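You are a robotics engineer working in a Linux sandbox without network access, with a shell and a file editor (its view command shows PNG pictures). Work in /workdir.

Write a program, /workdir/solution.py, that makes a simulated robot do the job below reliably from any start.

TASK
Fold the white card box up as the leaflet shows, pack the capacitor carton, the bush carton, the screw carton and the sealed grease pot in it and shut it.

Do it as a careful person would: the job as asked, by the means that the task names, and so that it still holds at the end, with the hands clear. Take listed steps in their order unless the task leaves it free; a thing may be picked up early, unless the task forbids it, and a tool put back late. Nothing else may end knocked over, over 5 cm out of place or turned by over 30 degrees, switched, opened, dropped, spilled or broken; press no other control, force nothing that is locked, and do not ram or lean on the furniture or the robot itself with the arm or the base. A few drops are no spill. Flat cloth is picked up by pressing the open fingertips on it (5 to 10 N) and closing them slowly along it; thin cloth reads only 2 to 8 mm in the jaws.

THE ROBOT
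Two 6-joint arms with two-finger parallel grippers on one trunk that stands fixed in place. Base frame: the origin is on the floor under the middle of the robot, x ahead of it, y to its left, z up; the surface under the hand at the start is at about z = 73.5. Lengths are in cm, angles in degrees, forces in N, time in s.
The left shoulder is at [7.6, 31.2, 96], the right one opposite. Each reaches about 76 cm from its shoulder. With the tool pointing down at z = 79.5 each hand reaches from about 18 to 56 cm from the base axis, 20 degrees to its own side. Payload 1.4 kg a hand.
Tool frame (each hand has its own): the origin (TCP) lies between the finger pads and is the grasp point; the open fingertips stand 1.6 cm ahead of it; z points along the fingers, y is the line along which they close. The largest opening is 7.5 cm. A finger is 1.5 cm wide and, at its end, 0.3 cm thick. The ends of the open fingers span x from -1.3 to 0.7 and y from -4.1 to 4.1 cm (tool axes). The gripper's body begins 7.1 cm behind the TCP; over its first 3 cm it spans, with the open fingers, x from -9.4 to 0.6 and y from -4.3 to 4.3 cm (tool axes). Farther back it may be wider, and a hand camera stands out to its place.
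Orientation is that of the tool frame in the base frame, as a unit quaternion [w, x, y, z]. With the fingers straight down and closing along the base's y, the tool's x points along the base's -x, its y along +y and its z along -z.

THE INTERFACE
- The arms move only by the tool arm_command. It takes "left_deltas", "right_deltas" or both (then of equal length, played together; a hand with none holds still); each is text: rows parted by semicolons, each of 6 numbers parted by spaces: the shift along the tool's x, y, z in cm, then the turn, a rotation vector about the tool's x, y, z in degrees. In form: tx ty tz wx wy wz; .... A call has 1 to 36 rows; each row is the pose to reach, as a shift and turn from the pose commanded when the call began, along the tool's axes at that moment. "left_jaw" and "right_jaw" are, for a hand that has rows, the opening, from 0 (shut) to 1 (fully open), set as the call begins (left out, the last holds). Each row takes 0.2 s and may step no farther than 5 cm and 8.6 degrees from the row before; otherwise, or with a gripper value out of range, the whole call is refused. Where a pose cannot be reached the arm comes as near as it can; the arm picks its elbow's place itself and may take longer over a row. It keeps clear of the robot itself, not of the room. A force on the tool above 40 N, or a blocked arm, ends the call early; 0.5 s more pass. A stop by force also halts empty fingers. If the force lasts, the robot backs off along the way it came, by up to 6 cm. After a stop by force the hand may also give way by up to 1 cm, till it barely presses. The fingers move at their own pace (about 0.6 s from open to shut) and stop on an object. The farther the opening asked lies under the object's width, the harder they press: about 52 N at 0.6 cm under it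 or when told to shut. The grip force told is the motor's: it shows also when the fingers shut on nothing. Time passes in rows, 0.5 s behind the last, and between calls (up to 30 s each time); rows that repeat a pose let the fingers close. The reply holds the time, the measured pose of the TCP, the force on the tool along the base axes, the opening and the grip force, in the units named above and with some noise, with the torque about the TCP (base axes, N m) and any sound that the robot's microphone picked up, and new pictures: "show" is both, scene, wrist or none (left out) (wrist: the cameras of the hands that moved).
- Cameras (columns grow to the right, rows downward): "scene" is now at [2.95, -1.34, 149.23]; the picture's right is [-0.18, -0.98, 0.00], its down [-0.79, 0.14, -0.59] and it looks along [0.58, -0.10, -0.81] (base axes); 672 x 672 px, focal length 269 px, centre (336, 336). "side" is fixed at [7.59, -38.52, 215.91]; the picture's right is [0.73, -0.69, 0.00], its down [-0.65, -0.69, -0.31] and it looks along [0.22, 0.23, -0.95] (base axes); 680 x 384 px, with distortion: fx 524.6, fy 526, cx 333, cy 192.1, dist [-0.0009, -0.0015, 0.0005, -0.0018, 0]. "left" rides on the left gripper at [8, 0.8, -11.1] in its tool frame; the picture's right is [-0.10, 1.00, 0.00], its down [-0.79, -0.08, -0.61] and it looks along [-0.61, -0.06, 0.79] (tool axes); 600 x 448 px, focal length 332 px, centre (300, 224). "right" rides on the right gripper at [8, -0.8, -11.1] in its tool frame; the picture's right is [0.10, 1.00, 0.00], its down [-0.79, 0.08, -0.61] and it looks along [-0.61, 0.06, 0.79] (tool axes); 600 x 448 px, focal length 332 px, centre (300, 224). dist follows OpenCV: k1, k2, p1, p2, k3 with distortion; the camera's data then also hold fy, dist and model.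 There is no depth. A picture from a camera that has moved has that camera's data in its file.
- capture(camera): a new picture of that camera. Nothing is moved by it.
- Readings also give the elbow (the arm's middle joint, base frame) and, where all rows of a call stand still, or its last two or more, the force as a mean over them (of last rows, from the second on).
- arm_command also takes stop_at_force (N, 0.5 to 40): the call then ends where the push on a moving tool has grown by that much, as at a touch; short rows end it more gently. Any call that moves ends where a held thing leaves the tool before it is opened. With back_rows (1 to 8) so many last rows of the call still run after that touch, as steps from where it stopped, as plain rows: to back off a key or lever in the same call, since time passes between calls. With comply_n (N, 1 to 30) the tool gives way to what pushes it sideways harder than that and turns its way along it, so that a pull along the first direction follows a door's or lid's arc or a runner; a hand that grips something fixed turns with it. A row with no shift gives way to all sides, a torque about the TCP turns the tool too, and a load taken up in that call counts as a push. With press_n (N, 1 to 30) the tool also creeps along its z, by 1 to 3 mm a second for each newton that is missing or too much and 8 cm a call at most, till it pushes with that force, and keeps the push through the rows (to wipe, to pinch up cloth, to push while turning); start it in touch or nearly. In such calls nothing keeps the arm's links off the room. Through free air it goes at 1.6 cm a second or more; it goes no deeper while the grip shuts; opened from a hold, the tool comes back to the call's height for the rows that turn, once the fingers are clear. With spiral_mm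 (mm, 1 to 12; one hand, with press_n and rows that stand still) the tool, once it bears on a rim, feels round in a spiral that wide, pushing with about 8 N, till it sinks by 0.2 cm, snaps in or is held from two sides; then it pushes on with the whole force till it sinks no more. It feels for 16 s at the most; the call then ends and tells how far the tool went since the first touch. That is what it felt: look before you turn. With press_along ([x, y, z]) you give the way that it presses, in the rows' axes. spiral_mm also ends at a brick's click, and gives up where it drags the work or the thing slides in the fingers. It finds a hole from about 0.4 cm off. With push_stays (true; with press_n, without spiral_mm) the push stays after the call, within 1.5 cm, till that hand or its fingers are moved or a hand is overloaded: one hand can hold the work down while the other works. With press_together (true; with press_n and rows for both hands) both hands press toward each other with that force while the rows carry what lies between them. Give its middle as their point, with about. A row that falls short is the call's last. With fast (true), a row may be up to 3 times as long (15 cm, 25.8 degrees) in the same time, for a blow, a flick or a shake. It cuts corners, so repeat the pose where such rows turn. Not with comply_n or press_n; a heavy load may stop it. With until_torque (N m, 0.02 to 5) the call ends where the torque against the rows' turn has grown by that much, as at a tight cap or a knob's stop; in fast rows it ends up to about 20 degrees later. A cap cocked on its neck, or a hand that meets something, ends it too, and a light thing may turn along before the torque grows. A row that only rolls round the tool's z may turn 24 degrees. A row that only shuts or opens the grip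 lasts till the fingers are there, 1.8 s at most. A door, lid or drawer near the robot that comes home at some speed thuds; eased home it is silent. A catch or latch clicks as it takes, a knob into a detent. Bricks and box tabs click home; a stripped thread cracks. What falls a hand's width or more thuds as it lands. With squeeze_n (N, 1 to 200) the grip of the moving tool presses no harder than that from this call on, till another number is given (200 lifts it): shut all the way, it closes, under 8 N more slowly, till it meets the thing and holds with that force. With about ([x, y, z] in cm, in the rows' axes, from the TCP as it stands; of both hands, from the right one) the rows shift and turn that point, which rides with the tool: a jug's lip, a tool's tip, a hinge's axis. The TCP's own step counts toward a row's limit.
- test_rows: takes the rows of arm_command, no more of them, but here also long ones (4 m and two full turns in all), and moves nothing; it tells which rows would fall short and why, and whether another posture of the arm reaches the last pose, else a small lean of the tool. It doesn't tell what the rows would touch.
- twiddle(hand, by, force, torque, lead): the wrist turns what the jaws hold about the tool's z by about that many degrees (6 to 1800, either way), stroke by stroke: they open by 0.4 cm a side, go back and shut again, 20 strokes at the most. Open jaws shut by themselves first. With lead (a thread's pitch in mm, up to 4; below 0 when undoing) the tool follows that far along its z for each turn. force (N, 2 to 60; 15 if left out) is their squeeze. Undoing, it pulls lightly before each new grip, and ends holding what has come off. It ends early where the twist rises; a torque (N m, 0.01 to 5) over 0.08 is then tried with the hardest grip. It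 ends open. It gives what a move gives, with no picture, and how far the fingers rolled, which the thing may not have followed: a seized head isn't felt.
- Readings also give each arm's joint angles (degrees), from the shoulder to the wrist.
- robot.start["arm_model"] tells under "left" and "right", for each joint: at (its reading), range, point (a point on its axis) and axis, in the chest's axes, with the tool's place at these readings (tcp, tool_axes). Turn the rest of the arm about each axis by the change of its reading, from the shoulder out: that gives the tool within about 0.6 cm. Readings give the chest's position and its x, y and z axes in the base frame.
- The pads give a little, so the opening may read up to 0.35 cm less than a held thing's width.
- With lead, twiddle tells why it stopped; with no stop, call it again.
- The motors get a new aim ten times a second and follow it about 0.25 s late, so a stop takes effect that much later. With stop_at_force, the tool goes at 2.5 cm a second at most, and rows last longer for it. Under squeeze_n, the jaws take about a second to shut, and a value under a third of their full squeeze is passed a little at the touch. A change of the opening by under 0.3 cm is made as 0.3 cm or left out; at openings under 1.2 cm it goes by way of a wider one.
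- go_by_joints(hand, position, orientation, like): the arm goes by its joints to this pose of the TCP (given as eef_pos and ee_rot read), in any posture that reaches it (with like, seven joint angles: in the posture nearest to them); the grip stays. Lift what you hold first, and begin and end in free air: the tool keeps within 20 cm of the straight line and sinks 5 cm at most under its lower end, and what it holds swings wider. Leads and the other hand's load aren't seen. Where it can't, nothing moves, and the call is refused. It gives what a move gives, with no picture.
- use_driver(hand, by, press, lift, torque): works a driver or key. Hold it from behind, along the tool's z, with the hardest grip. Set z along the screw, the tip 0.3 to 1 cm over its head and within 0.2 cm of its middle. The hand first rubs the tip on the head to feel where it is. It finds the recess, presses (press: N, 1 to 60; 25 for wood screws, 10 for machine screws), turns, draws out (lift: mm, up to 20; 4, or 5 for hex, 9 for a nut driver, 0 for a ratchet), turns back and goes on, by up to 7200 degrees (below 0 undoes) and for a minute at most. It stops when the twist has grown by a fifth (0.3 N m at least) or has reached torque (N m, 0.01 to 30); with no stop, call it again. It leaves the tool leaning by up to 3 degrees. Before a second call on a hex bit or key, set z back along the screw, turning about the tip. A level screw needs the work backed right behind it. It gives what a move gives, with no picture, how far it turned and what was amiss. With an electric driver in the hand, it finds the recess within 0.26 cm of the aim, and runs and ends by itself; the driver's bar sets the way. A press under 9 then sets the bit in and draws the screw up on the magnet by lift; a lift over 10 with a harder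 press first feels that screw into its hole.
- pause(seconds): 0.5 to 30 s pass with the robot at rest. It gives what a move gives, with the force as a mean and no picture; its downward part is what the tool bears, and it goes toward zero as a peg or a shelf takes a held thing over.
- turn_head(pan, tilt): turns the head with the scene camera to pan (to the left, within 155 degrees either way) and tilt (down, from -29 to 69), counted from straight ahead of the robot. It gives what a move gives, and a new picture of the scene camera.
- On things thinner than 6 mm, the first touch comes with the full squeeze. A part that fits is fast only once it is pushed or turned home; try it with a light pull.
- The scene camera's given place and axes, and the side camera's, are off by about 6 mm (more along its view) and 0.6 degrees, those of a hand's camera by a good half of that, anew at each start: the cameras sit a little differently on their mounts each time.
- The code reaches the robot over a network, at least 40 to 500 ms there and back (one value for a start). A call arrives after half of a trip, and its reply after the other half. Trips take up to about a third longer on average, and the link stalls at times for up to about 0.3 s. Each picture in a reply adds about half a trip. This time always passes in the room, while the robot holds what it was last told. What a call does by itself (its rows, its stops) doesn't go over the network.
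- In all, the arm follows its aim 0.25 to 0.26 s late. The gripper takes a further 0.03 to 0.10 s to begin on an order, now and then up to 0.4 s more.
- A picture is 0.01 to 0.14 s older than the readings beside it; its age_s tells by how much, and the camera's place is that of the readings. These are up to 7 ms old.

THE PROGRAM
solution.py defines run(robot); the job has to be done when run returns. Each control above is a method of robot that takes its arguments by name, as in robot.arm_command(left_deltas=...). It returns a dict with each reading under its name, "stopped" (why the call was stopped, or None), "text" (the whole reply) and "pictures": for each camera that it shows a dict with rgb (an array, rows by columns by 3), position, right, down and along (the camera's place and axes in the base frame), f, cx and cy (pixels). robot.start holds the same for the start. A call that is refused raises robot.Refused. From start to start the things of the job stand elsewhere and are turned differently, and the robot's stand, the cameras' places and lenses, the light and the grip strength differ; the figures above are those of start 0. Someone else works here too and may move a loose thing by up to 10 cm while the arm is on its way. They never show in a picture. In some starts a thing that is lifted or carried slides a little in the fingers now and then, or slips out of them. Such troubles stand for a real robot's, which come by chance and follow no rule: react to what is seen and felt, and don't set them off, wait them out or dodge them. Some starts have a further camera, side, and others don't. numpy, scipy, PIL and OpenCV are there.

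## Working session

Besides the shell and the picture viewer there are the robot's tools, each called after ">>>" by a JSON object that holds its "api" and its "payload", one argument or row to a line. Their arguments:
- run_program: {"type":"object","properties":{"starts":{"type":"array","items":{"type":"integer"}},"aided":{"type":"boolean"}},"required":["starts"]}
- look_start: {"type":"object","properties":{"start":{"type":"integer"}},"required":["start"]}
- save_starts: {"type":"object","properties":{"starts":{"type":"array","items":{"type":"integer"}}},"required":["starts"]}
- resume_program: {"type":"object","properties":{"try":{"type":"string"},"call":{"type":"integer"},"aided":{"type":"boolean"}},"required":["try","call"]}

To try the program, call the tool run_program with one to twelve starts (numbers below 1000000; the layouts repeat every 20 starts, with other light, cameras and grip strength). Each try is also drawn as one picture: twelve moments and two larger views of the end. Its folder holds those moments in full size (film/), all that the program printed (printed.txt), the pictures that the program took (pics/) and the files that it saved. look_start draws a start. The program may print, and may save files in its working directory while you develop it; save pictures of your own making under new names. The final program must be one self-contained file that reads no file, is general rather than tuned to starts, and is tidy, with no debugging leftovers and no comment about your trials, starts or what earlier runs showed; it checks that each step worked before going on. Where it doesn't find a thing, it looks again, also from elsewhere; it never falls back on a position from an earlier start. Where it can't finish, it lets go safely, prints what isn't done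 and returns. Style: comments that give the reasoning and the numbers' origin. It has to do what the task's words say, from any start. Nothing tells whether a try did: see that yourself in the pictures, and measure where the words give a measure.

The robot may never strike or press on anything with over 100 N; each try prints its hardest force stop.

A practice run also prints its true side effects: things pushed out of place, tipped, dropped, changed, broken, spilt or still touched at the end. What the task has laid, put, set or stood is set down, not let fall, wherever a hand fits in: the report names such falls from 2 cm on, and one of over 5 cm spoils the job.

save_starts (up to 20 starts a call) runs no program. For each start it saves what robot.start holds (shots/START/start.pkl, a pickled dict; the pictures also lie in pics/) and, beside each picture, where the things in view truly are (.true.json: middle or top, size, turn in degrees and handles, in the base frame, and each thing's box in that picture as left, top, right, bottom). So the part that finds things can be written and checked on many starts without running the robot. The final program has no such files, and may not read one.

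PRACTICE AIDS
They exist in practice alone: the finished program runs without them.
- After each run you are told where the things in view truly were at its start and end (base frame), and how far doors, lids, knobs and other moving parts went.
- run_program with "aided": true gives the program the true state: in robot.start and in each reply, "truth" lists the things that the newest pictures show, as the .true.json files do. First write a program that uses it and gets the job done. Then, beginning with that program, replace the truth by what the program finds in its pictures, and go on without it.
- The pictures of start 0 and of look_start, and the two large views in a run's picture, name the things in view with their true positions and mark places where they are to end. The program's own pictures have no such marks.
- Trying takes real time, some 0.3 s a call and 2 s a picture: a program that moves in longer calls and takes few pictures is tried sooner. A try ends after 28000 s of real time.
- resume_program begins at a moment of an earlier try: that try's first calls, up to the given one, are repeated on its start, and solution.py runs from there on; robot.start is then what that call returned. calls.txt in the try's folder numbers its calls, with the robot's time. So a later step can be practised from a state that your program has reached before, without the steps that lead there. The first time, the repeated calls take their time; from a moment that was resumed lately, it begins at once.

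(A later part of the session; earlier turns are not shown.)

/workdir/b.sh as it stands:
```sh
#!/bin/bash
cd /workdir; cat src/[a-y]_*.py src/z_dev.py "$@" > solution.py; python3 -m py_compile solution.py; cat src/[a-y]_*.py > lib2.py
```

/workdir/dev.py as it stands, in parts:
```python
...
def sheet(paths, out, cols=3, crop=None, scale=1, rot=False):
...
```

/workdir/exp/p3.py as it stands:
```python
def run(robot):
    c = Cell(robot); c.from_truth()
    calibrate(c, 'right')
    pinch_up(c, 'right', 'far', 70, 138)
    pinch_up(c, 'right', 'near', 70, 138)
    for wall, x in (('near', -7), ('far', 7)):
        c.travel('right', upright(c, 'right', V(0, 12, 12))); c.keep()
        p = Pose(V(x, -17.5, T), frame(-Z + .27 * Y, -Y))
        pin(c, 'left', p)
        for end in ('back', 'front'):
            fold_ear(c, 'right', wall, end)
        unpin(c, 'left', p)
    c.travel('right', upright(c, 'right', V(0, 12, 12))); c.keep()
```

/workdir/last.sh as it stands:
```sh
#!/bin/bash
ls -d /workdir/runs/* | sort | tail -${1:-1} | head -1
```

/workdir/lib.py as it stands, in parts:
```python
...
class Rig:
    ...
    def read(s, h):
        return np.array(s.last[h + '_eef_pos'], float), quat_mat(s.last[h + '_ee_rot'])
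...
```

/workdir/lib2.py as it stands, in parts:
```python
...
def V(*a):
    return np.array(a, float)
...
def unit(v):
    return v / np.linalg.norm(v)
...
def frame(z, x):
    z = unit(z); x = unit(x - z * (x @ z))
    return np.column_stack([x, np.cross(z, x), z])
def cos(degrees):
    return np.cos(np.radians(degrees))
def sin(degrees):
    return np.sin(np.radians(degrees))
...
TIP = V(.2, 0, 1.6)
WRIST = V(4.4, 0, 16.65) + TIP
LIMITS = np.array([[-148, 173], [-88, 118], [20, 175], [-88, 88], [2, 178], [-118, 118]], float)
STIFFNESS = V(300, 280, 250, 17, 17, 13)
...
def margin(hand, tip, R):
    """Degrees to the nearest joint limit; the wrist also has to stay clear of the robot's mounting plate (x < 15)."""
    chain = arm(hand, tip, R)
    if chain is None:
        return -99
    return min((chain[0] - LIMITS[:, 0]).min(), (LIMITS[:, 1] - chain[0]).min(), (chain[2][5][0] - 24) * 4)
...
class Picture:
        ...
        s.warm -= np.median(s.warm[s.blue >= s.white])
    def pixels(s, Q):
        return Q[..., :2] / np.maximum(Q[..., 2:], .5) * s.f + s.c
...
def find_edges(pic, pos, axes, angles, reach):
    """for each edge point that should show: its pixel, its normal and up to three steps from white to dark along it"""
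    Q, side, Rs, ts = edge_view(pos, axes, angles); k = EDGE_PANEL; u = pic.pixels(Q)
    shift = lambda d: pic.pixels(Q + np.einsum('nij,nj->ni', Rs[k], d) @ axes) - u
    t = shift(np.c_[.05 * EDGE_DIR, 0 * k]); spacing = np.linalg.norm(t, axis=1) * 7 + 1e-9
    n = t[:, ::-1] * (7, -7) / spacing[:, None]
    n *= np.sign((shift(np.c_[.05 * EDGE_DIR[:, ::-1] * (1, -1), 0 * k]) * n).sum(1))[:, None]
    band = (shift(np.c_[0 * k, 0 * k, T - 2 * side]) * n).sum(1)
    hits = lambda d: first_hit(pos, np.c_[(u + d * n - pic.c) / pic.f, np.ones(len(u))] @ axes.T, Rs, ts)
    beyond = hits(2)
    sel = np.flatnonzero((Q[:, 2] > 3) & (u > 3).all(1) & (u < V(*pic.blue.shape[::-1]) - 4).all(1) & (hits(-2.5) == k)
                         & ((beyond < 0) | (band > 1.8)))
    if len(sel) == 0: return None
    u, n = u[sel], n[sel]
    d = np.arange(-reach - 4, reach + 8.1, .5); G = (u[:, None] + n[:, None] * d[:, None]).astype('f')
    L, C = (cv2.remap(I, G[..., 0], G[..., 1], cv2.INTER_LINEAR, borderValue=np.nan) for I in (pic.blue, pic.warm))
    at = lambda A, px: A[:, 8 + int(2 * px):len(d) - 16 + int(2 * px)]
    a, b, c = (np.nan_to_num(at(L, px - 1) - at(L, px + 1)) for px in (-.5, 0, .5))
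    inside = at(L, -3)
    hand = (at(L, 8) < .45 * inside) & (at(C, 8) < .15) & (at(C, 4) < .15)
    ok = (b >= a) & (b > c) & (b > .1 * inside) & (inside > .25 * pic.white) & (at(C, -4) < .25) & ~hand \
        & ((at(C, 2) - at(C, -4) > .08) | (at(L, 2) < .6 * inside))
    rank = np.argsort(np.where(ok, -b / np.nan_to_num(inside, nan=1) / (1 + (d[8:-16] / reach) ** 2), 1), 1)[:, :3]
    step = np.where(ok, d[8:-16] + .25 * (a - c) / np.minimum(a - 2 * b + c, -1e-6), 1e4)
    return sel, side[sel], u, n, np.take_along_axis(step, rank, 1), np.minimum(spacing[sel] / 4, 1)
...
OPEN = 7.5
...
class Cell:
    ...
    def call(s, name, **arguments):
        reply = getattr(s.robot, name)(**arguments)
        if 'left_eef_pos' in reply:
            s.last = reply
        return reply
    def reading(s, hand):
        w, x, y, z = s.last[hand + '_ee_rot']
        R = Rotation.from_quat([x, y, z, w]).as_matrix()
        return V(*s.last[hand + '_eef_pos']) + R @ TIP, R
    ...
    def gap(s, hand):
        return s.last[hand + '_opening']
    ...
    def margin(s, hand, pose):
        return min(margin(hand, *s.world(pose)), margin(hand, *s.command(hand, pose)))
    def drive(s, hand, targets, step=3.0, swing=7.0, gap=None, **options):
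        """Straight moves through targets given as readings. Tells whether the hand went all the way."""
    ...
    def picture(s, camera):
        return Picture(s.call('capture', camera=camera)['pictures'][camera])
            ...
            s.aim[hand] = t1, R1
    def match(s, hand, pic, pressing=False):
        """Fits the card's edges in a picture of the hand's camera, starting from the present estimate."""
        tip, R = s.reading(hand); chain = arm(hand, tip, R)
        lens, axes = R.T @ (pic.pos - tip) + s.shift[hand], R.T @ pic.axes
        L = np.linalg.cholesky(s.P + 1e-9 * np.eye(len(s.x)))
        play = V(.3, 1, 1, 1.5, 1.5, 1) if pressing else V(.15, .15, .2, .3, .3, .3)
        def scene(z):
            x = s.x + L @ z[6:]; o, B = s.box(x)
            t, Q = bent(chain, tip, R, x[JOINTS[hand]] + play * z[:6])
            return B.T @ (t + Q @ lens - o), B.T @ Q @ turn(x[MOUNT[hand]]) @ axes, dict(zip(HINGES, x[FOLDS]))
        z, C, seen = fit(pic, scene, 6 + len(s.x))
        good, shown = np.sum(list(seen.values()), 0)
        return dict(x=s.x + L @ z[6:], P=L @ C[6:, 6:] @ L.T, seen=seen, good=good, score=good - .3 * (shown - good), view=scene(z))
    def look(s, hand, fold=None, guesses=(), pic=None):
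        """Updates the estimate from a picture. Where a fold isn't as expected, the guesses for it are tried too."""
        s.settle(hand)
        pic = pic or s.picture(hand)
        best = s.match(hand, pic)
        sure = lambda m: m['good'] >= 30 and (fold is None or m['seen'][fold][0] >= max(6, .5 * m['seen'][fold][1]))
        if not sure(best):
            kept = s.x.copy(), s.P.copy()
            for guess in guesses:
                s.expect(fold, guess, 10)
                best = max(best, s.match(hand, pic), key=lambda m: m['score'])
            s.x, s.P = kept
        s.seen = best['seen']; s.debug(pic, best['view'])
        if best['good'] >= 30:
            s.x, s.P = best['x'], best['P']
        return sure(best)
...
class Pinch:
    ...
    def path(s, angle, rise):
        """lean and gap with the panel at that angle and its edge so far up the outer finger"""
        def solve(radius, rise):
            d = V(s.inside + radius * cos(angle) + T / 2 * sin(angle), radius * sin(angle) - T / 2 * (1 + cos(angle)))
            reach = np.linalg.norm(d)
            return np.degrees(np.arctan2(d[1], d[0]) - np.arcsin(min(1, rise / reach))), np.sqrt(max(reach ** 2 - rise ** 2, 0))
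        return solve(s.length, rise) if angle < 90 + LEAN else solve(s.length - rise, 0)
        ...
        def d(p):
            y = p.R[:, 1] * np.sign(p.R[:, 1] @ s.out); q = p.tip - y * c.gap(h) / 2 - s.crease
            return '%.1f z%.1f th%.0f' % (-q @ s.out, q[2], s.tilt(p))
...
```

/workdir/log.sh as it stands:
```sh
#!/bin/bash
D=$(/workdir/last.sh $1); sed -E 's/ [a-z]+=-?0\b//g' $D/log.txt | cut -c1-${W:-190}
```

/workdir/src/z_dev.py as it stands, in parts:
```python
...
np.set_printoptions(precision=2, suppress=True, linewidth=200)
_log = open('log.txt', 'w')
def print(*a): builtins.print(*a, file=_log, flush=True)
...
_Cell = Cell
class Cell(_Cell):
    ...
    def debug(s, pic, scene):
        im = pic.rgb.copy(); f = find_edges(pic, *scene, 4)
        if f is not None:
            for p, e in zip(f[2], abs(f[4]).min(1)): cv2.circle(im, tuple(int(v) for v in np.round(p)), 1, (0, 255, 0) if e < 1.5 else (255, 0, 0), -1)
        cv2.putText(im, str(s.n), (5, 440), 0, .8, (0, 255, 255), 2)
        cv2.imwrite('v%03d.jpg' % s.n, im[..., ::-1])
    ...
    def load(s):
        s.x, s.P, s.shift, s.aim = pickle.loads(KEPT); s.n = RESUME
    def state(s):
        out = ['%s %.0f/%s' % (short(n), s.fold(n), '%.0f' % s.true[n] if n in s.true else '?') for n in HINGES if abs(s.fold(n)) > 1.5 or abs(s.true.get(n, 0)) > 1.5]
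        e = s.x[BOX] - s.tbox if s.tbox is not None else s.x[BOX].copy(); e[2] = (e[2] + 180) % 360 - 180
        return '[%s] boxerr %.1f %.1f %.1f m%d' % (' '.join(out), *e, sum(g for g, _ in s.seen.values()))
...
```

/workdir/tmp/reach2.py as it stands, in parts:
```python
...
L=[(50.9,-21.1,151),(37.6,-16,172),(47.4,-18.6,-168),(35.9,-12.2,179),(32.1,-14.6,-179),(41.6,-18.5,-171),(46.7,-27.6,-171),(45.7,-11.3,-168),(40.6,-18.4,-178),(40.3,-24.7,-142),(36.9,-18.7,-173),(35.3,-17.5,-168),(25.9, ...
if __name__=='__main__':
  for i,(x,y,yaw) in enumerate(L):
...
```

View /workdir/runs/033_start5/film.png

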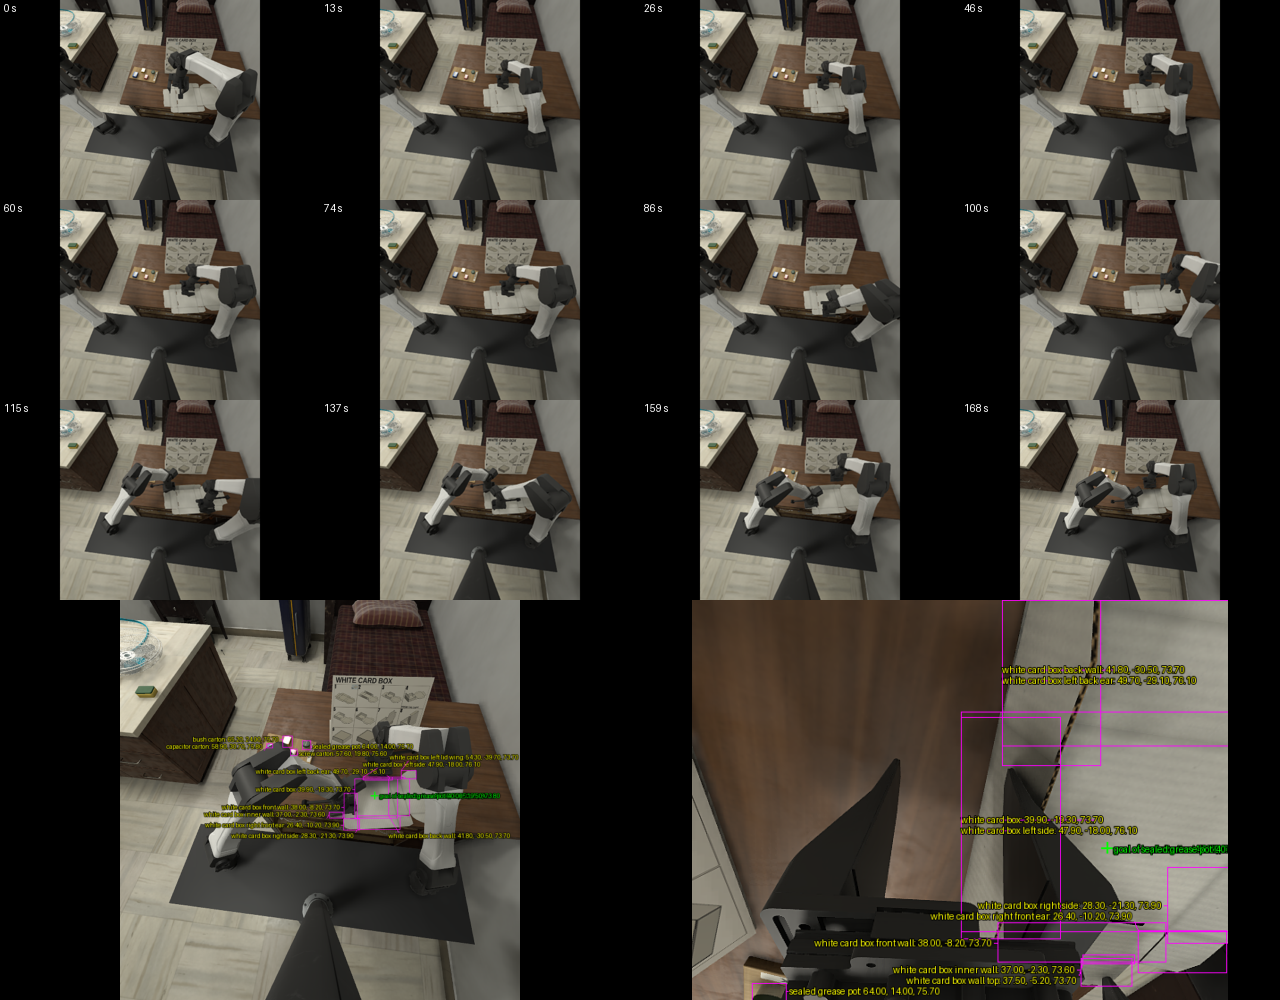

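```bash
cd /workdir && cat > exp/p5.py <<'E'
def run(robot):
    c = Cell(robot)
    L = frame(-Z, -X); lt = V(30, 14, 98)
    c.drive('left', [(lt, L)], gap=OPEN)
    pic = c.picture('left'); view = unit(V(.85, 0, -.53)); at = pic.pos + 24 * view
    print(at)
    for k, x in enumerate((-view, np.cross(Y, view), np.cross(view, Y))):
        R = frame(Y, x); t = at + 3 * Y
        print(k, margin('right', t, R))
        if margin('right', t, R) < 0: continue
        q = Rotation.from_matrix(R).as_quat()
        try: c.call('go_by_joints', hand='right', position=list(t - R @ TIP), orientation=[q[3], *q[:3]])
        except Exception as e: print(e); continue
        p = c.picture('left'); t, R = c.reading('right')
        u, v = np.meshgrid(np.arange(-22, 3, .04), np.arange(-11, 11, .04))
        loc = np.stack([v * 0 + .5, v, u], -1) if k == 0 else np.stack([v, v * 0 + np.sign(-view @ R[:, 1]) * 3.9, u], -1)
        px = p.pixels((t + (loc - TIP) @ R.T - p.pos) @ p.axes).astype('f')
        im = cv2.remap(p.rgb, px[..., 0], px[..., 1], cv2.INTER_CUBIC); im = (255 * (im / 255) ** .55).astype('uint8')
        for z in range(-22, 3, 2):
            for w in range(-10, 11, 2): cv2.circle(im, (int((z + 22) * 25), int((w + 11) * 25)), 1 + (z == 0 or w == 0), (255, 0, 0), -1)
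        cv2.imwrite('f%d.png' % k, im[..., ::-1])
E
./b.sh exp/p5.py
```

```text
(no output)
```

>>> {"api": "run_program", "payload": {
  "starts": [6],
  "aided": true
}}

```text
start 6: the program ran to its end; ended at 4 s after 3 calls; force stops 0; side effects: none; picture: runs/034_start6/film.png
truly, at the start (base frame, cm): white card box middle [46.7, -27.6, 73.6], turned -171.0 degrees; capacitor carton middle [59.6, 12.2, 75.8], turned -109.0 degrees; white card box inside top [46.7, -27.8, 73.8], turned -171.0 degrees; bush carton middle [51.7, 7.6, 75.7], turned -109.0 degrees; screw carton middle [49.3, 15.9, 75.6], turned -109.0 degrees; sealed grease pot middle [42.2, 10.9, 75.7], turned -109.0 degrees; white card box right front ear middle [33.3, -18.3, 73.6], turned to -0.0 degrees (shut 90.0, open 0.0); white card box right side middle [35.0, -29.4, 73.6], turned to 0.0 degrees (shut 90.0, open 0.0); white card box front wall middle [45.0, -16.4, 73.6], turned to -0.0 degrees (shut 90.0, open 0.0); white card box wall top middle [44.5, -13.5, 73.6], turned to -0.0 degrees (shut 90.0, open 0.0); white card box inner wall middle [44.1, -10.6, 73.6], turned to -0.0 degrees (shut 90.0, open 0.0); white card box right back ear middle [36.7, -40.5, 73.6], turned to 0.0 degrees (shut 90.0, open 0.0); white card box left front ear middle [56.6, -14.7, 73.6], turned to -0.0 degrees (shut 90.0, open 0.0); white card box back wall middle [48.4, -38.8, 73.6], turned to -0.0 degrees (shut 90.0, open 0.0); white card box left side middle [58.4, -25.8, 73.6], turned to 0.0 degrees (shut 90.0, open 0.0); white card box left back ear middle [60.1, -37.0, 73.6], turned to 0.0 degrees (shut 90.0, open 0.0)
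truly, at the end (base frame, cm): white card box middle [46.7, -27.6, 73.6], turned -171.0 degrees; capacitor carton middle [59.6, 12.2, 75.8], turned -109.0 degrees; white card box inside top [46.7, -27.8, 73.8], turned -171.0 degrees; bush carton middle [51.7, 7.6, 75.7], turned -109.0 degrees; screw carton middle [49.3, 15.9, 75.6], turned -109.0 degrees; sealed grease pot middle [42.2, 10.9, 75.7], turned -109.0 degrees; white card box right front ear middle [33.3, -18.3, 73.6], turned to -0.0 degrees (shut 90.0, open 0.0); white card box right side middle [35.0, -29.4, 73.6], turned to 0.0 degrees (shut 90.0, open 0.0); white card box front wall middle [45.0, -16.4, 73.6], turned to -0.0 degrees (shut 90.0, open 0.0); white card box wall top middle [44.5, -13.5, 73.6], turned to -0.0 degrees (shut 90.0, open 0.0); white card box inner wall middle [44.1, -10.6, 73.6], turned to -0.0 degrees (shut 90.0, open 0.0); white card box right back ear middle [36.7, -40.5, 73.6], turned to 0.0 degrees (shut 90.0, open 0.0); white card box left front ear middle [56.6, -14.7, 73.6], turned to -0.0 degrees (shut 90.0, open 0.0); white card box back wall middle [48.4, -38.8, 73.6], turned to -0.0 degrees (shut 90.0, open 0.0); white card box left side middle [58.4, -25.8, 73.6], turned to 0.0 degrees (shut 90.0, open 0.0); spares board middle [51.4, 11.4, 74.1], turned -109.0 degrees
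truly, parts that move: white card box right front ear turns from 90 (shut) to 0 (open) degrees: -0 at the start, -0 to -0 on the way, -0 at the end; white card box right side turns from 90 (shut) to 0 (open) degrees: 0 at the start, 0 to 0 on the way, 0 at the end; white card box front wall turns from 90 (shut) to 0 (open) degrees: -0 at the start, -0 to -0 on the way, -0 at the end; white card box wall top turns from 90 (shut) to 0 (open) degrees: -0 at the start, -0 to -0 on the way, -0 at the end; white card box inner wall turns from 90 (shut) to 0 (open) degrees: -0 at the start, -0 to -0 on the way, -0 at the end; white card box right back ear turns from 90 (shut) to 0 (open) degrees: 0 at the start, 0 to 0 on the way, 0 at the end; white card box left front ear turns from 90 (shut) to 0 (open) degrees: -0 at the start, -0 to -0 on the way, -0 at the end; white card box back wall turns from 90 (shut) to 0 (open) degrees: -0 at the start, -0 to -0 on the way, -0 at the end
```

```bash
cd /workdir && ./log.sh; python3 -c "
from dev import *
import subprocess
D=subprocess.getoutput('./last.sh'); sheet(sorted(glob.glob(D+'/f?.png')),'tmp/a.png',cols=3)"
```

```text
[42.32 14.72 97.6 ]
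0 -3.9447527762034156
1 35.254091407677194
it found no way there; nothing moved
2 -30.055247223796613Traceback (most recent call last):
  File "<string>", line 4, in <module>
    D=subprocess.getoutput('./last.sh'); sheet(sorted(glob.glob(D+'/f?.png')),'tmp/a.png',cols=3)
                                         ~~~~~^^^^^^^^^^^^^^^^^^^^^^^^^^^^^^^^^^^^^^^^^^^^^^^^^^^
  File "/workdir/dev.py", line 17, in sheet
    w = max(i.width for i in ims); h = max(i.height for i in ims)
ValueError: max() iterable argument is empty
```

View /workdir/tmp/a.png

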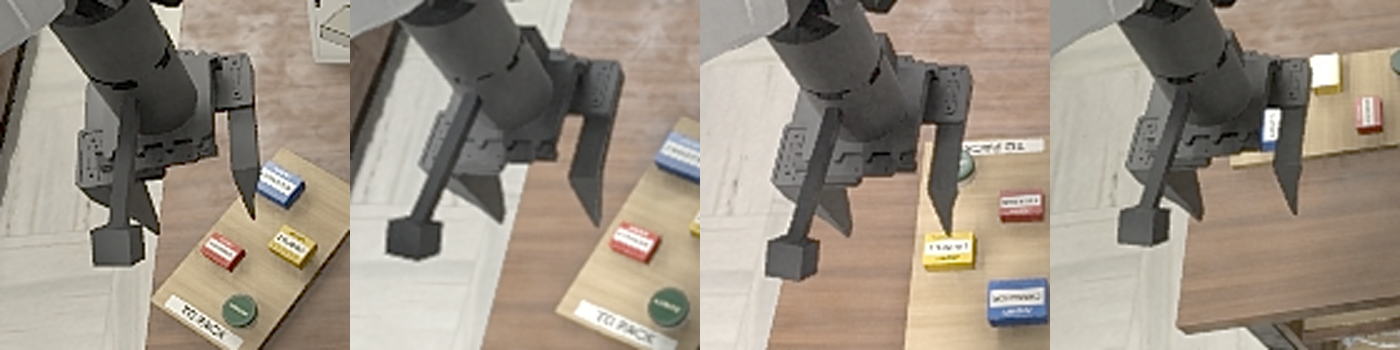

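```bash
cd /workdir && cat > exp/p5.py <<'E'
def run(robot):
    c = Cell(robot)
    h = unit(V(.45, -.89, 0)); L = frame(h * sin(35) - Z * cos(35), -h); lt = V(31, 23, 86)
    c.drive('left', [(lt + 6 * Z, L), (lt, L)], gap=OPEN)
    pic = c.picture('left'); t = pic.pos + 30 * h; t[2] = 84
    print(t, pic.pos)
    for k, x in enumerate((np.cross(h, Z), h, np.cross(Z, h), -h)):
        R = frame(-Z, x)
        print(k, margin('right', t, R))
        if margin('right', t, R) < 0: continue
        q = Rotation.from_matrix(R).as_quat()
        try: c.call('go_by_joints', hand='right', position=list(t + 3 * Z - R @ TIP), orientation=[q[3], *q[:3]])
        except Exception as e: print(e); continue
        p = c.picture('left'); tt, R = c.reading('right')
        u, v = np.meshgrid(np.arange(-20, 3, .05), np.arange(-11, 11, .05))
        loc = np.stack([v * 0 + .2, v, u], -1) if k % 2 else np.stack([v, v * 0 + np.sign(-h @ R[:, 1]) * 3.9, u], -1)
        px = p.pixels((tt + (loc - TIP) @ R.T - p.pos) @ p.axes).astype('f')
        im = cv2.remap(p.rgb, px[..., 0], px[..., 1], cv2.INTER_CUBIC); im = (255 * (im / 255) ** .55).astype('uint8')
        for z in range(-20, 3, 2):
            for w in range(-10, 11, 2): cv2.circle(im, (int((z + 20) * 20), int((w + 11) * 20)), 1 + (z == 0 or w == 0), (255, 0, 0), -1)
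        cv2.imwrite('f%d.png' % k, im[..., ::-1])
E
./b.sh exp/p5.py
```

```text
(no output)
```

>>> {"api": "run_program", "payload": {
  "starts": [6],
  "aided": true
}}

```text
start 6: the program ran to its end; ended at 5 s after 4 calls; force stops 0; side effects: none; picture: runs/035_start6/film.png
truly, at the start (base frame, cm): white card box middle [46.7, -27.6, 73.6], turned -171.0 degrees; capacitor carton middle [59.6, 12.2, 75.8], turned -109.0 degrees; white card box inside top [46.7, -27.8, 73.8], turned -171.0 degrees; bush carton middle [51.7, 7.6, 75.7], turned -109.0 degrees; screw carton middle [49.3, 15.9, 75.6], turned -109.0 degrees; sealed grease pot middle [42.2, 10.9, 75.7], turned -109.0 degrees; white card box right front ear middle [33.3, -18.3, 73.6], turned to -0.0 degrees (shut 90.0, open 0.0); white card box right side middle [35.0, -29.4, 73.6], turned to 0.0 degrees (shut 90.0, open 0.0); white card box front wall middle [45.0, -16.4, 73.6], turned to -0.0 degrees (shut 90.0, open 0.0); white card box wall top middle [44.5, -13.5, 73.6], turned to -0.0 degrees (shut 90.0, open 0.0); white card box inner wall middle [44.1, -10.6, 73.6], turned to -0.0 degrees (shut 90.0, open 0.0); white card box right back ear middle [36.7, -40.5, 73.6], turned to 0.0 degrees (shut 90.0, open 0.0); white card box left front ear middle [56.6, -14.7, 73.6], turned to -0.0 degrees (shut 90.0, open 0.0); white card box back wall middle [48.4, -38.8, 73.6], turned to -0.0 degrees (shut 90.0, open 0.0); white card box left side middle [58.4, -25.8, 73.6], turned to 0.0 degrees (shut 90.0, open 0.0); white card box left back ear middle [60.1, -37.0, 73.6], turned to 0.0 degrees (shut 90.0, open 0.0)
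truly, at the end (base frame, cm): white card box middle [46.7, -27.6, 73.6], turned -171.0 degrees; capacitor carton middle [59.6, 12.2, 75.8], turned -109.0 degrees; white card box inside top [46.7, -27.8, 73.8], turned -171.0 degrees; bush carton middle [51.7, 7.6, 75.7], turned -109.0 degrees; screw carton middle [49.3, 15.9, 75.6], turned -109.0 degrees; sealed grease pot middle [42.2, 10.9, 75.7], turned -109.0 degrees; spares board middle [51.4, 11.4, 74.1], turned -109.0 degrees; white card box inner wall middle [44.1, -10.6, 73.6], turned to -0.0 degrees (shut 90.0, open 0.0); white card box wall top middle [44.5, -13.5, 73.6], turned to -0.0 degrees (shut 90.0, open 0.0); white card box front wall middle [45.0, -16.4, 73.6], turned to -0.0 degrees (shut 90.0, open 0.0); white card box right front ear middle [33.3, -18.3, 73.6], turned to -0.0 degrees (shut 90.0, open 0.0); white card box left front ear middle [56.6, -14.7, 73.6], turned to -0.0 degrees (shut 90.0, open 0.0); white card box right side middle [35.0, -29.4, 73.6], turned to 0.0 degrees (shut 90.0, open 0.0); white card box left side middle [58.4, -25.8, 73.6], turned to 0.0 degrees (shut 90.0, open 0.0)
truly, parts that move: white card box right front ear turns from 90 (shut) to 0 (open) degrees: -0 at the start, -0 to -0 on the way, -0 at the end; white card box right side turns from 90 (shut) to 0 (open) degrees: 0 at the start, 0 to 0 on the way, 0 at the end; white card box front wall turns from 90 (shut) to 0 (open) degrees: -0 at the start, -0 to -0 on the way, -0 at the end; white card box wall top turns from 90 (shut) to 0 (open) degrees: -0 at the start, -0 to -0 on the way, -0 at the end; white card box inner wall turns from 90 (shut) to 0 (open) degrees: -0 at the start, -0 to -0 on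 the way, -0 at the end; white card box right back ear turns from 90 (shut) to 0 (open) degrees: 0 at the start, 0 to 0 on the way, 0 at the end; white card box left front ear turns from 90 (shut) to 0 (open) degrees: -0 at the start, -0 to -0 on the way, -0 at the end; white card box back wall turns from 90 (shut) to 0 (open) degrees: -0 at the start, -0 to -0 on the way, -0 at the end
```

```bash
cd /workdir && ./log.sh; python3 -c "
from dev import *
import subprocess
D=subprocess.getoutput('./last.sh'); sheet(sorted(glob.glob(D+'/f?.png')),'tmp/a.png',cols=3)"
```

```text
[38.85  8.91 84.  ] [25.31 35.68 91.87]
0 -99
1 -99
2 -36.788334178787125
3 9.920337188601138
```

View /workdir/tmp/a.png

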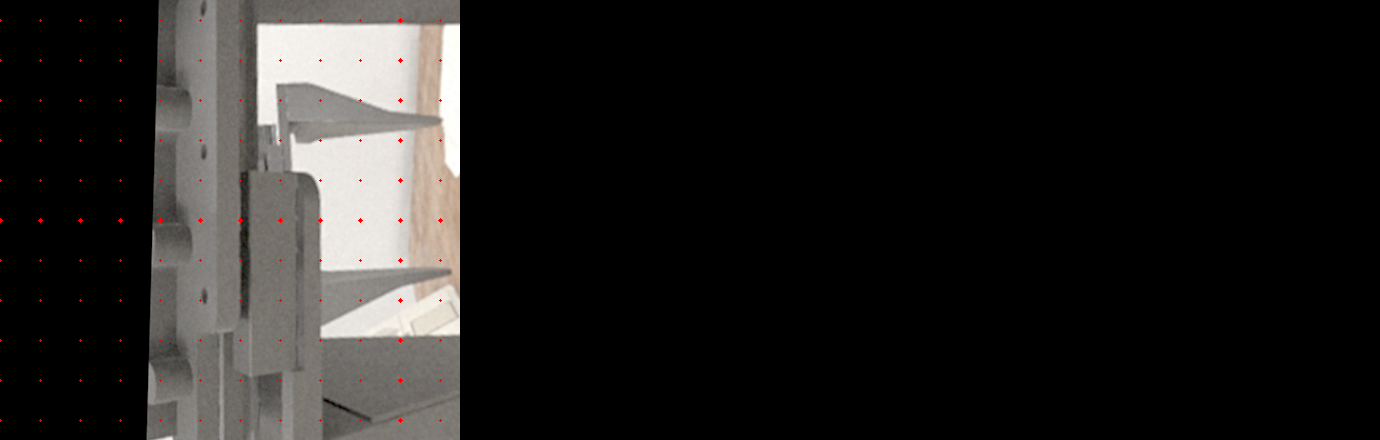

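```bash
cd /workdir && sed -i 's/h \* sin(35) - Z \* cos(35), -h); lt = V(31, 23, 86)/h * sin(45) - Z * cos(45), -h); lt = V(31, 15, 92)/; s/t\[2\] = 84/t[2] = 78/; s/pic.pos + 30 \* h/pic.pos + 34 * h/' exp/p5.py && sed -i 's/(np.cross(h, Z), h, np.cross(Z, h), -h)/(np.cross(h, Z), h, np.cross(Z, h))/' exp/p5.py && python3 - <<'E'
exec(open('/workdir/lib2.py').read())
h = unit(V(.45, -.89, 0))
for t in (V(41,-3,78),V(39,-8,78)):
  for x in (np.cross(h, Z), h, np.cross(Z, h), -h): print(t,margin('right',t,frame(-Z,x)))
print(margin('left',V(31,15,92),frame(h*sin(45)-Z*cos(45),-h)),margin('left',V(36,12,92),frame(h*sin(45)-Z*cos(45),-h)))
E
```

```text
[41. -3. 78.] 26.532161196927518
[41. -3. 78.] 34.17928859520049
[41. -3. 78.] -49.927209507714906
[41. -3. 78.] 23.125855620973553
[39. -8. 78.] 36.15083389718359
[39. -8. 78.] 41.34770236386521
[39. -8. 78.] -54.23389850163241
[39. -8. 78.] 27.792182520734457
10.579286790053246 30.579286790053246
```

```bash
cd /workdir && sed -i 's/lt = V(31, 15, 92)/lt = V(33, 13, 91)/; s/(np.cross(h, Z), h, np.cross(Z, h))/(np.cross(h, Z), h)/; s/pic.pos + 34 \* h/pic.pos + 32 * h/; s/t + 3 \* Z - R/t + 1 * Z - R/' exp/p5.py && ./b.sh exp/p5.py
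```

```text
(no output)
```

>>> {"api": "run_program", "payload": {
  "starts": [12],
  "aided": true
}}

```text
start 12: the program ran to its end; ended at 6 s after 6 calls; force stops 0; side effects: none; picture: runs/036_start12/film.png
truly, at the start (base frame, cm): white card box middle [25.9, -14.9, 73.6], turned 175.0 degrees; capacitor carton middle [33.6, 30.2, 75.8], turned -16.0 degrees; white card box inside top [25.9, -15.0, 73.8], turned 175.0 degrees; bush carton middle [38.7, 22.5, 75.7], turned -16.0 degrees; screw carton middle [30.6, 19.6, 75.6], turned -16.0 degrees; sealed grease pot middle [36.0, 12.9, 75.7], turned -16.0 degrees; white card box left front ear middle [38.7, -4.8, 73.6], turned to -0.0 degrees (shut 90.0, open 0.0); white card box front wall middle [26.9, -3.6, 73.6], turned to -0.0 degrees (shut 90.0, open 0.0); white card box left side middle [37.6, -16.0, 73.6], turned to -0.0 degrees (shut 90.0, open 0.0); white card box wall top middle [27.2, -0.6, 73.6], turned to -0.0 degrees (shut 90.0, open 0.0); white card box inner wall middle [27.5, 2.3, 73.6], turned to -0.0 degrees (shut 90.0, open 0.0); spares board middle [35.0, 22.0, 74.1], turned -16.0 degrees; white card box right front ear middle [15.2, -2.6, 73.6], turned to -0.0 degrees (shut 90.0, open 0.0); white card box left back ear middle [36.6, -27.2, 73.6], turned to 0.0 degrees (shut 90.0, open 0.0); white card box right side middle [14.1, -13.8, 73.6], turned to -0.0 degrees (shut 90.0, open 0.0); white card box back wall middle [24.8, -26.2, 73.6], turned to -0.0 degrees (shut 90.0, open 0.0)
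truly, at the end (base frame, cm): white card box middle [25.9, -14.9, 73.6], turned 175.0 degrees; capacitor carton middle [33.6, 30.2, 75.8], turned -16.0 degrees; white card box inside top [25.9, -15.0, 73.8], turned 175.0 degrees; bush carton middle [38.7, 22.5, 75.7], turned -16.0 degrees; screw carton middle [30.6, 19.6, 75.6], turned -16.0 degrees; sealed grease pot middle [36.0, 12.9, 75.7], turned -16.0 degrees; white card box left front ear middle [38.7, -4.8, 73.6], turned to -0.0 degrees (shut 90.0, open 0.0); white card box left side middle [37.6, -16.0, 73.6], turned to -0.0 degrees (shut 90.0, open 0.0); white card box front wall middle [26.9, -3.6, 73.6], turned to -0.0 degrees (shut 90.0, open 0.0); white card box wall top middle [27.2, -0.6, 73.6], turned to -0.0 degrees (shut 90.0, open 0.0); white card box inner wall middle [27.5, 2.3, 73.6], turned to -0.0 degrees (shut 90.0, open 0.0); spares board middle [35.0, 22.0, 74.1], turned -16.0 degrees; card box leaflet middle [65.4, -12.3, 86.8], turned -93.0 degrees; white card box left back ear middle [36.6, -27.2, 73.6], turned to 0.0 degrees (shut 90.0, open 0.0); white card box right front ear middle [15.2, -2.6, 73.6], turned to -0.0 degrees (shut 90.0, open 0.0); white card box back wall middle [24.8, -26.2, 73.6], turned to -0.0 degrees (shut 90.0, open 0.0)
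truly, parts that move: white card box left front ear turns from 90 (shut) to 0 (open) degrees: -0 at the start, -0 to -0 on the way, -0 at the end; white card box front wall turns from 90 (shut) to 0 (open) degrees: -0 at the start, -0 to -0 on the way, -0 at the end; white card box left side turns from 90 (shut) to 0 (open) degrees: -0 at the start, -0 to -0 on the way, -0 at the end; white card box wall top turns from 90 (shut) to 0 (open) degrees: -0 at the start, -0 to -0 on the way, -0 at the end; white card box inner wall turns from 90 (shut) to 0 (open) degrees: -0 at the start, -0 to -0 on the way, -0 at the end; white card box right front ear turns from 90 (shut) to 0 (open) degrees: -0 at the start, -0 to -0 on the way, -0 at the end; white card box left back ear turns from 90 (shut) to 0 (open) degrees: 0 at the start, 0 to 0 on the way, 0 at the end; white card box right side turns from 90 (shut) to 0 (open) degrees: -0 at the start, -0 to -0 on the way, -0 at the end
```

```bash
cd /workdir && ./log.sh; python3 -c "
from dev import *
import subprocess
D=subprocess.getoutput('./last.sh'); sheet(sorted(glob.glob(D+'/f?.png')),'tmp/a.png',cols=2)"
```

```text
[41.64 -2.27 78.  ] [27.2  26.29 94.52]
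0 23.873251597951395
1 32.25003381223661
```

View /workdir/tmp/a.png

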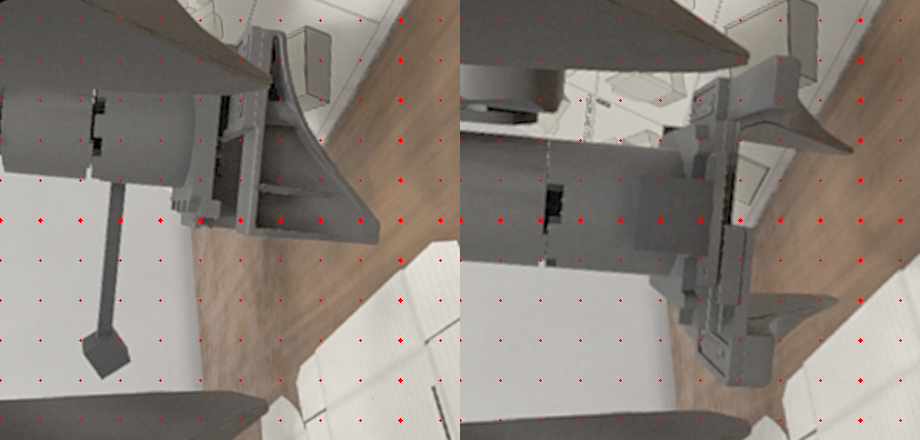

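```bash
cd /workdir
python3 - <<'E'
s=open('src/d_vis.py').read()
s=s.replace("""    def pixels(s, Q):""","""        s.free = np.ones(s.blue.shape, np.uint8)
    def hide(s, corners):
        \"\"\"Leaves out the part of the picture that a solid with these corners (camera axes) covers, with 9 pixels to spare.\"\"\"
        hull = cv2.convexHull(np.round(s.pixels(corners)).astype(np.int32))
        cv2.fillPoly(s.free, [hull], 0); cv2.polylines(s.free, [hull], True, 0, 18)
    def is_free(s, u):
        return cv2.remap(s.free, *np.moveaxis(np.atleast_2d(u).reshape(len(u), -1, 2).astype('f'), -1, 0), cv2.INTER_NEAREST).reshape(u.shape[:-1]) > 0
    def pixels(s, Q):""")
s=s.replace("(u > 3).all(1) & (u < V(*pic.blue.shape[::-1]) - 4).all(1) & (hits","pic.is_free(u + 3 * n) & pic.is_free(u - 3 * n) & (hits")
s=s.replace("    hand = (at(L, 8) < .45 * inside) & (at(C, 8) < .15) & (at(C, 4) < .15)\n","").replace("& ~hand \\","& at(pic.is_free(G), 0) \\")
open('src/d_vis.py','w').write(s)
s=open('src/b_kin.py').read()
s=s.replace("LIMITS =","""# Sections through a finger, from the tip up: tool z, the flaring edge's x, thickness. The straight edge is at x = 0.7.
FINGER = [(1.6, -.4, .3), (-1.0, -3.4, .7), (-4.8, -9.4, 2.0), (-7.5, -9.4, 2.2)]
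LIMITS =""")
open('src/b_kin.py','w').write(s)
s=open('src/e_cell.py').read()
s=s.replace("""        pic = pic or s.picture(hand)
        best = s.match(hand, pic)
""","""        pic = pic or s.picture(hand)
        s.hide_fingers(hand, pic)
        best = s.match(hand, pic)
""")
s=s.replace("""                best = max(best, s.match(hand, pic), key=lambda m: m['score'])""","""                best = max(best, s.match(hand, pic), key=lambda m: m['good'] + 1000 if sure(m) else 0)""")
s=s.replace("good, shown = np.sum(list(seen.values()), 0)\n","good = sum(g for g, _ in seen.values())\n").replace(" score=good - .3 * (shown - good),","")
s=s.replace("    def match(s,","""    def hide_fingers(s, hand, pic):
        tip, R = s.reading(hand); lens, axes = R.T @ (pic.pos - tip) + s.shift[hand], R.T @ pic.axes
        solids = [[(x, side * (s.gap(hand) / 2 + y), z) for z, flare, thick in pair for x in (flare, .7) for y in (0, thick)]
                  for side in (-1, 1) for pair in zip(FINGER, FINGER[1:])]
        for solid in solids + [[(x, y, z) for x in (-9.4, .7) for y in (-6, 6) for z in (-6.8, -12)]]:
            pic.hide((np.array(solid) - TIP - lens) @ axes)
    def match(s,""")
open('src/e_cell.py','w').write(s)
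s=open('src/z_dev.py').read()
s=s.replace("im = pic.rgb.copy();","im = pic.rgb.copy(); im[..., 2][pic.free == 0] = 110;")
open('src/z_dev.py','w').write(s)
E
./b.sh exp/p3.py
cat > replay.py <<'E'
"""replay.py <run prefix> [calls...]: redo the looks of a run offline"""
import sys, glob, os, pickle
src = open('/workdir/lib2.py').read() + open('/workdir/src/z_dev.py').read().replace("_log = open('log.txt', 'w')", "_log = sys.stdout")
exec(src)
D = glob.glob('/workdir/runs/' + sys.argv[1] + '*')[0]; os.makedirs('/workdir/tmp/rp', exist_ok=True); os.chdir('/workdir/tmp/rp')
for f in glob.glob('v*.jpg'): os.remove(f)
class Rb: pass
def cell_at(f):
    d = pickle.load(open(f, 'rb')); r = Rb(); r.start = d['last']; c = Cell(r)
    c.x, c.P, c.shift, c.true, c.tbox = d['x'], d['P'], d['shift'], d['true'], d['tbox']; c.n = int(f[-7:-4])
    d['pic']['rgb'] = cv2.imdecode(d['pic']['rgb'], 1)
    return c, d, Picture(d['pic'])
if __name__ == '__main__':
    for f in sorted(glob.glob(D + '/s[0-9]*.pkl')):
        if len(sys.argv) > 2 and str(int(f[-7:-4])) not in sys.argv[2:]: continue
        c, d, pic = cell_at(f)
        ok = _Cell.look(c, d['hand'], d.get('fold'), d.get('guesses', ()), pic)
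        print(c.n, d.get('fold'), ok, c.seen.get(d.get('fold')), c.state())
    sys.path.append('/workdir'); import dev
    dev.sheet(sorted(glob.glob('v*.jpg'))[:9], '/workdir/tmp/a.png', cols=3, scale=.7)
E
python3 replay.py 032 12 29 48 50 65 70
```

```text
12 far True (40, 40) [far 18/17] boxerr 0.3 -0.1 0.1 m133
29 far True (42, 42) [far 44/44] boxerr 0.2 -0.1 -0.4 m141
48 far True (30, 31) [far 72/72] boxerr 0.2 0.1 0.6 m112
50 None True None [far 72/72] boxerr 0.2 0.1 0.7 m79
65 near True (21, 42) [near 16/6 far 72/72] boxerr -0.0 0.1 0.8 m68
70 None True None [near 84/6 far 72/72] boxerr -0.3 -0.1 0.7 m34
```

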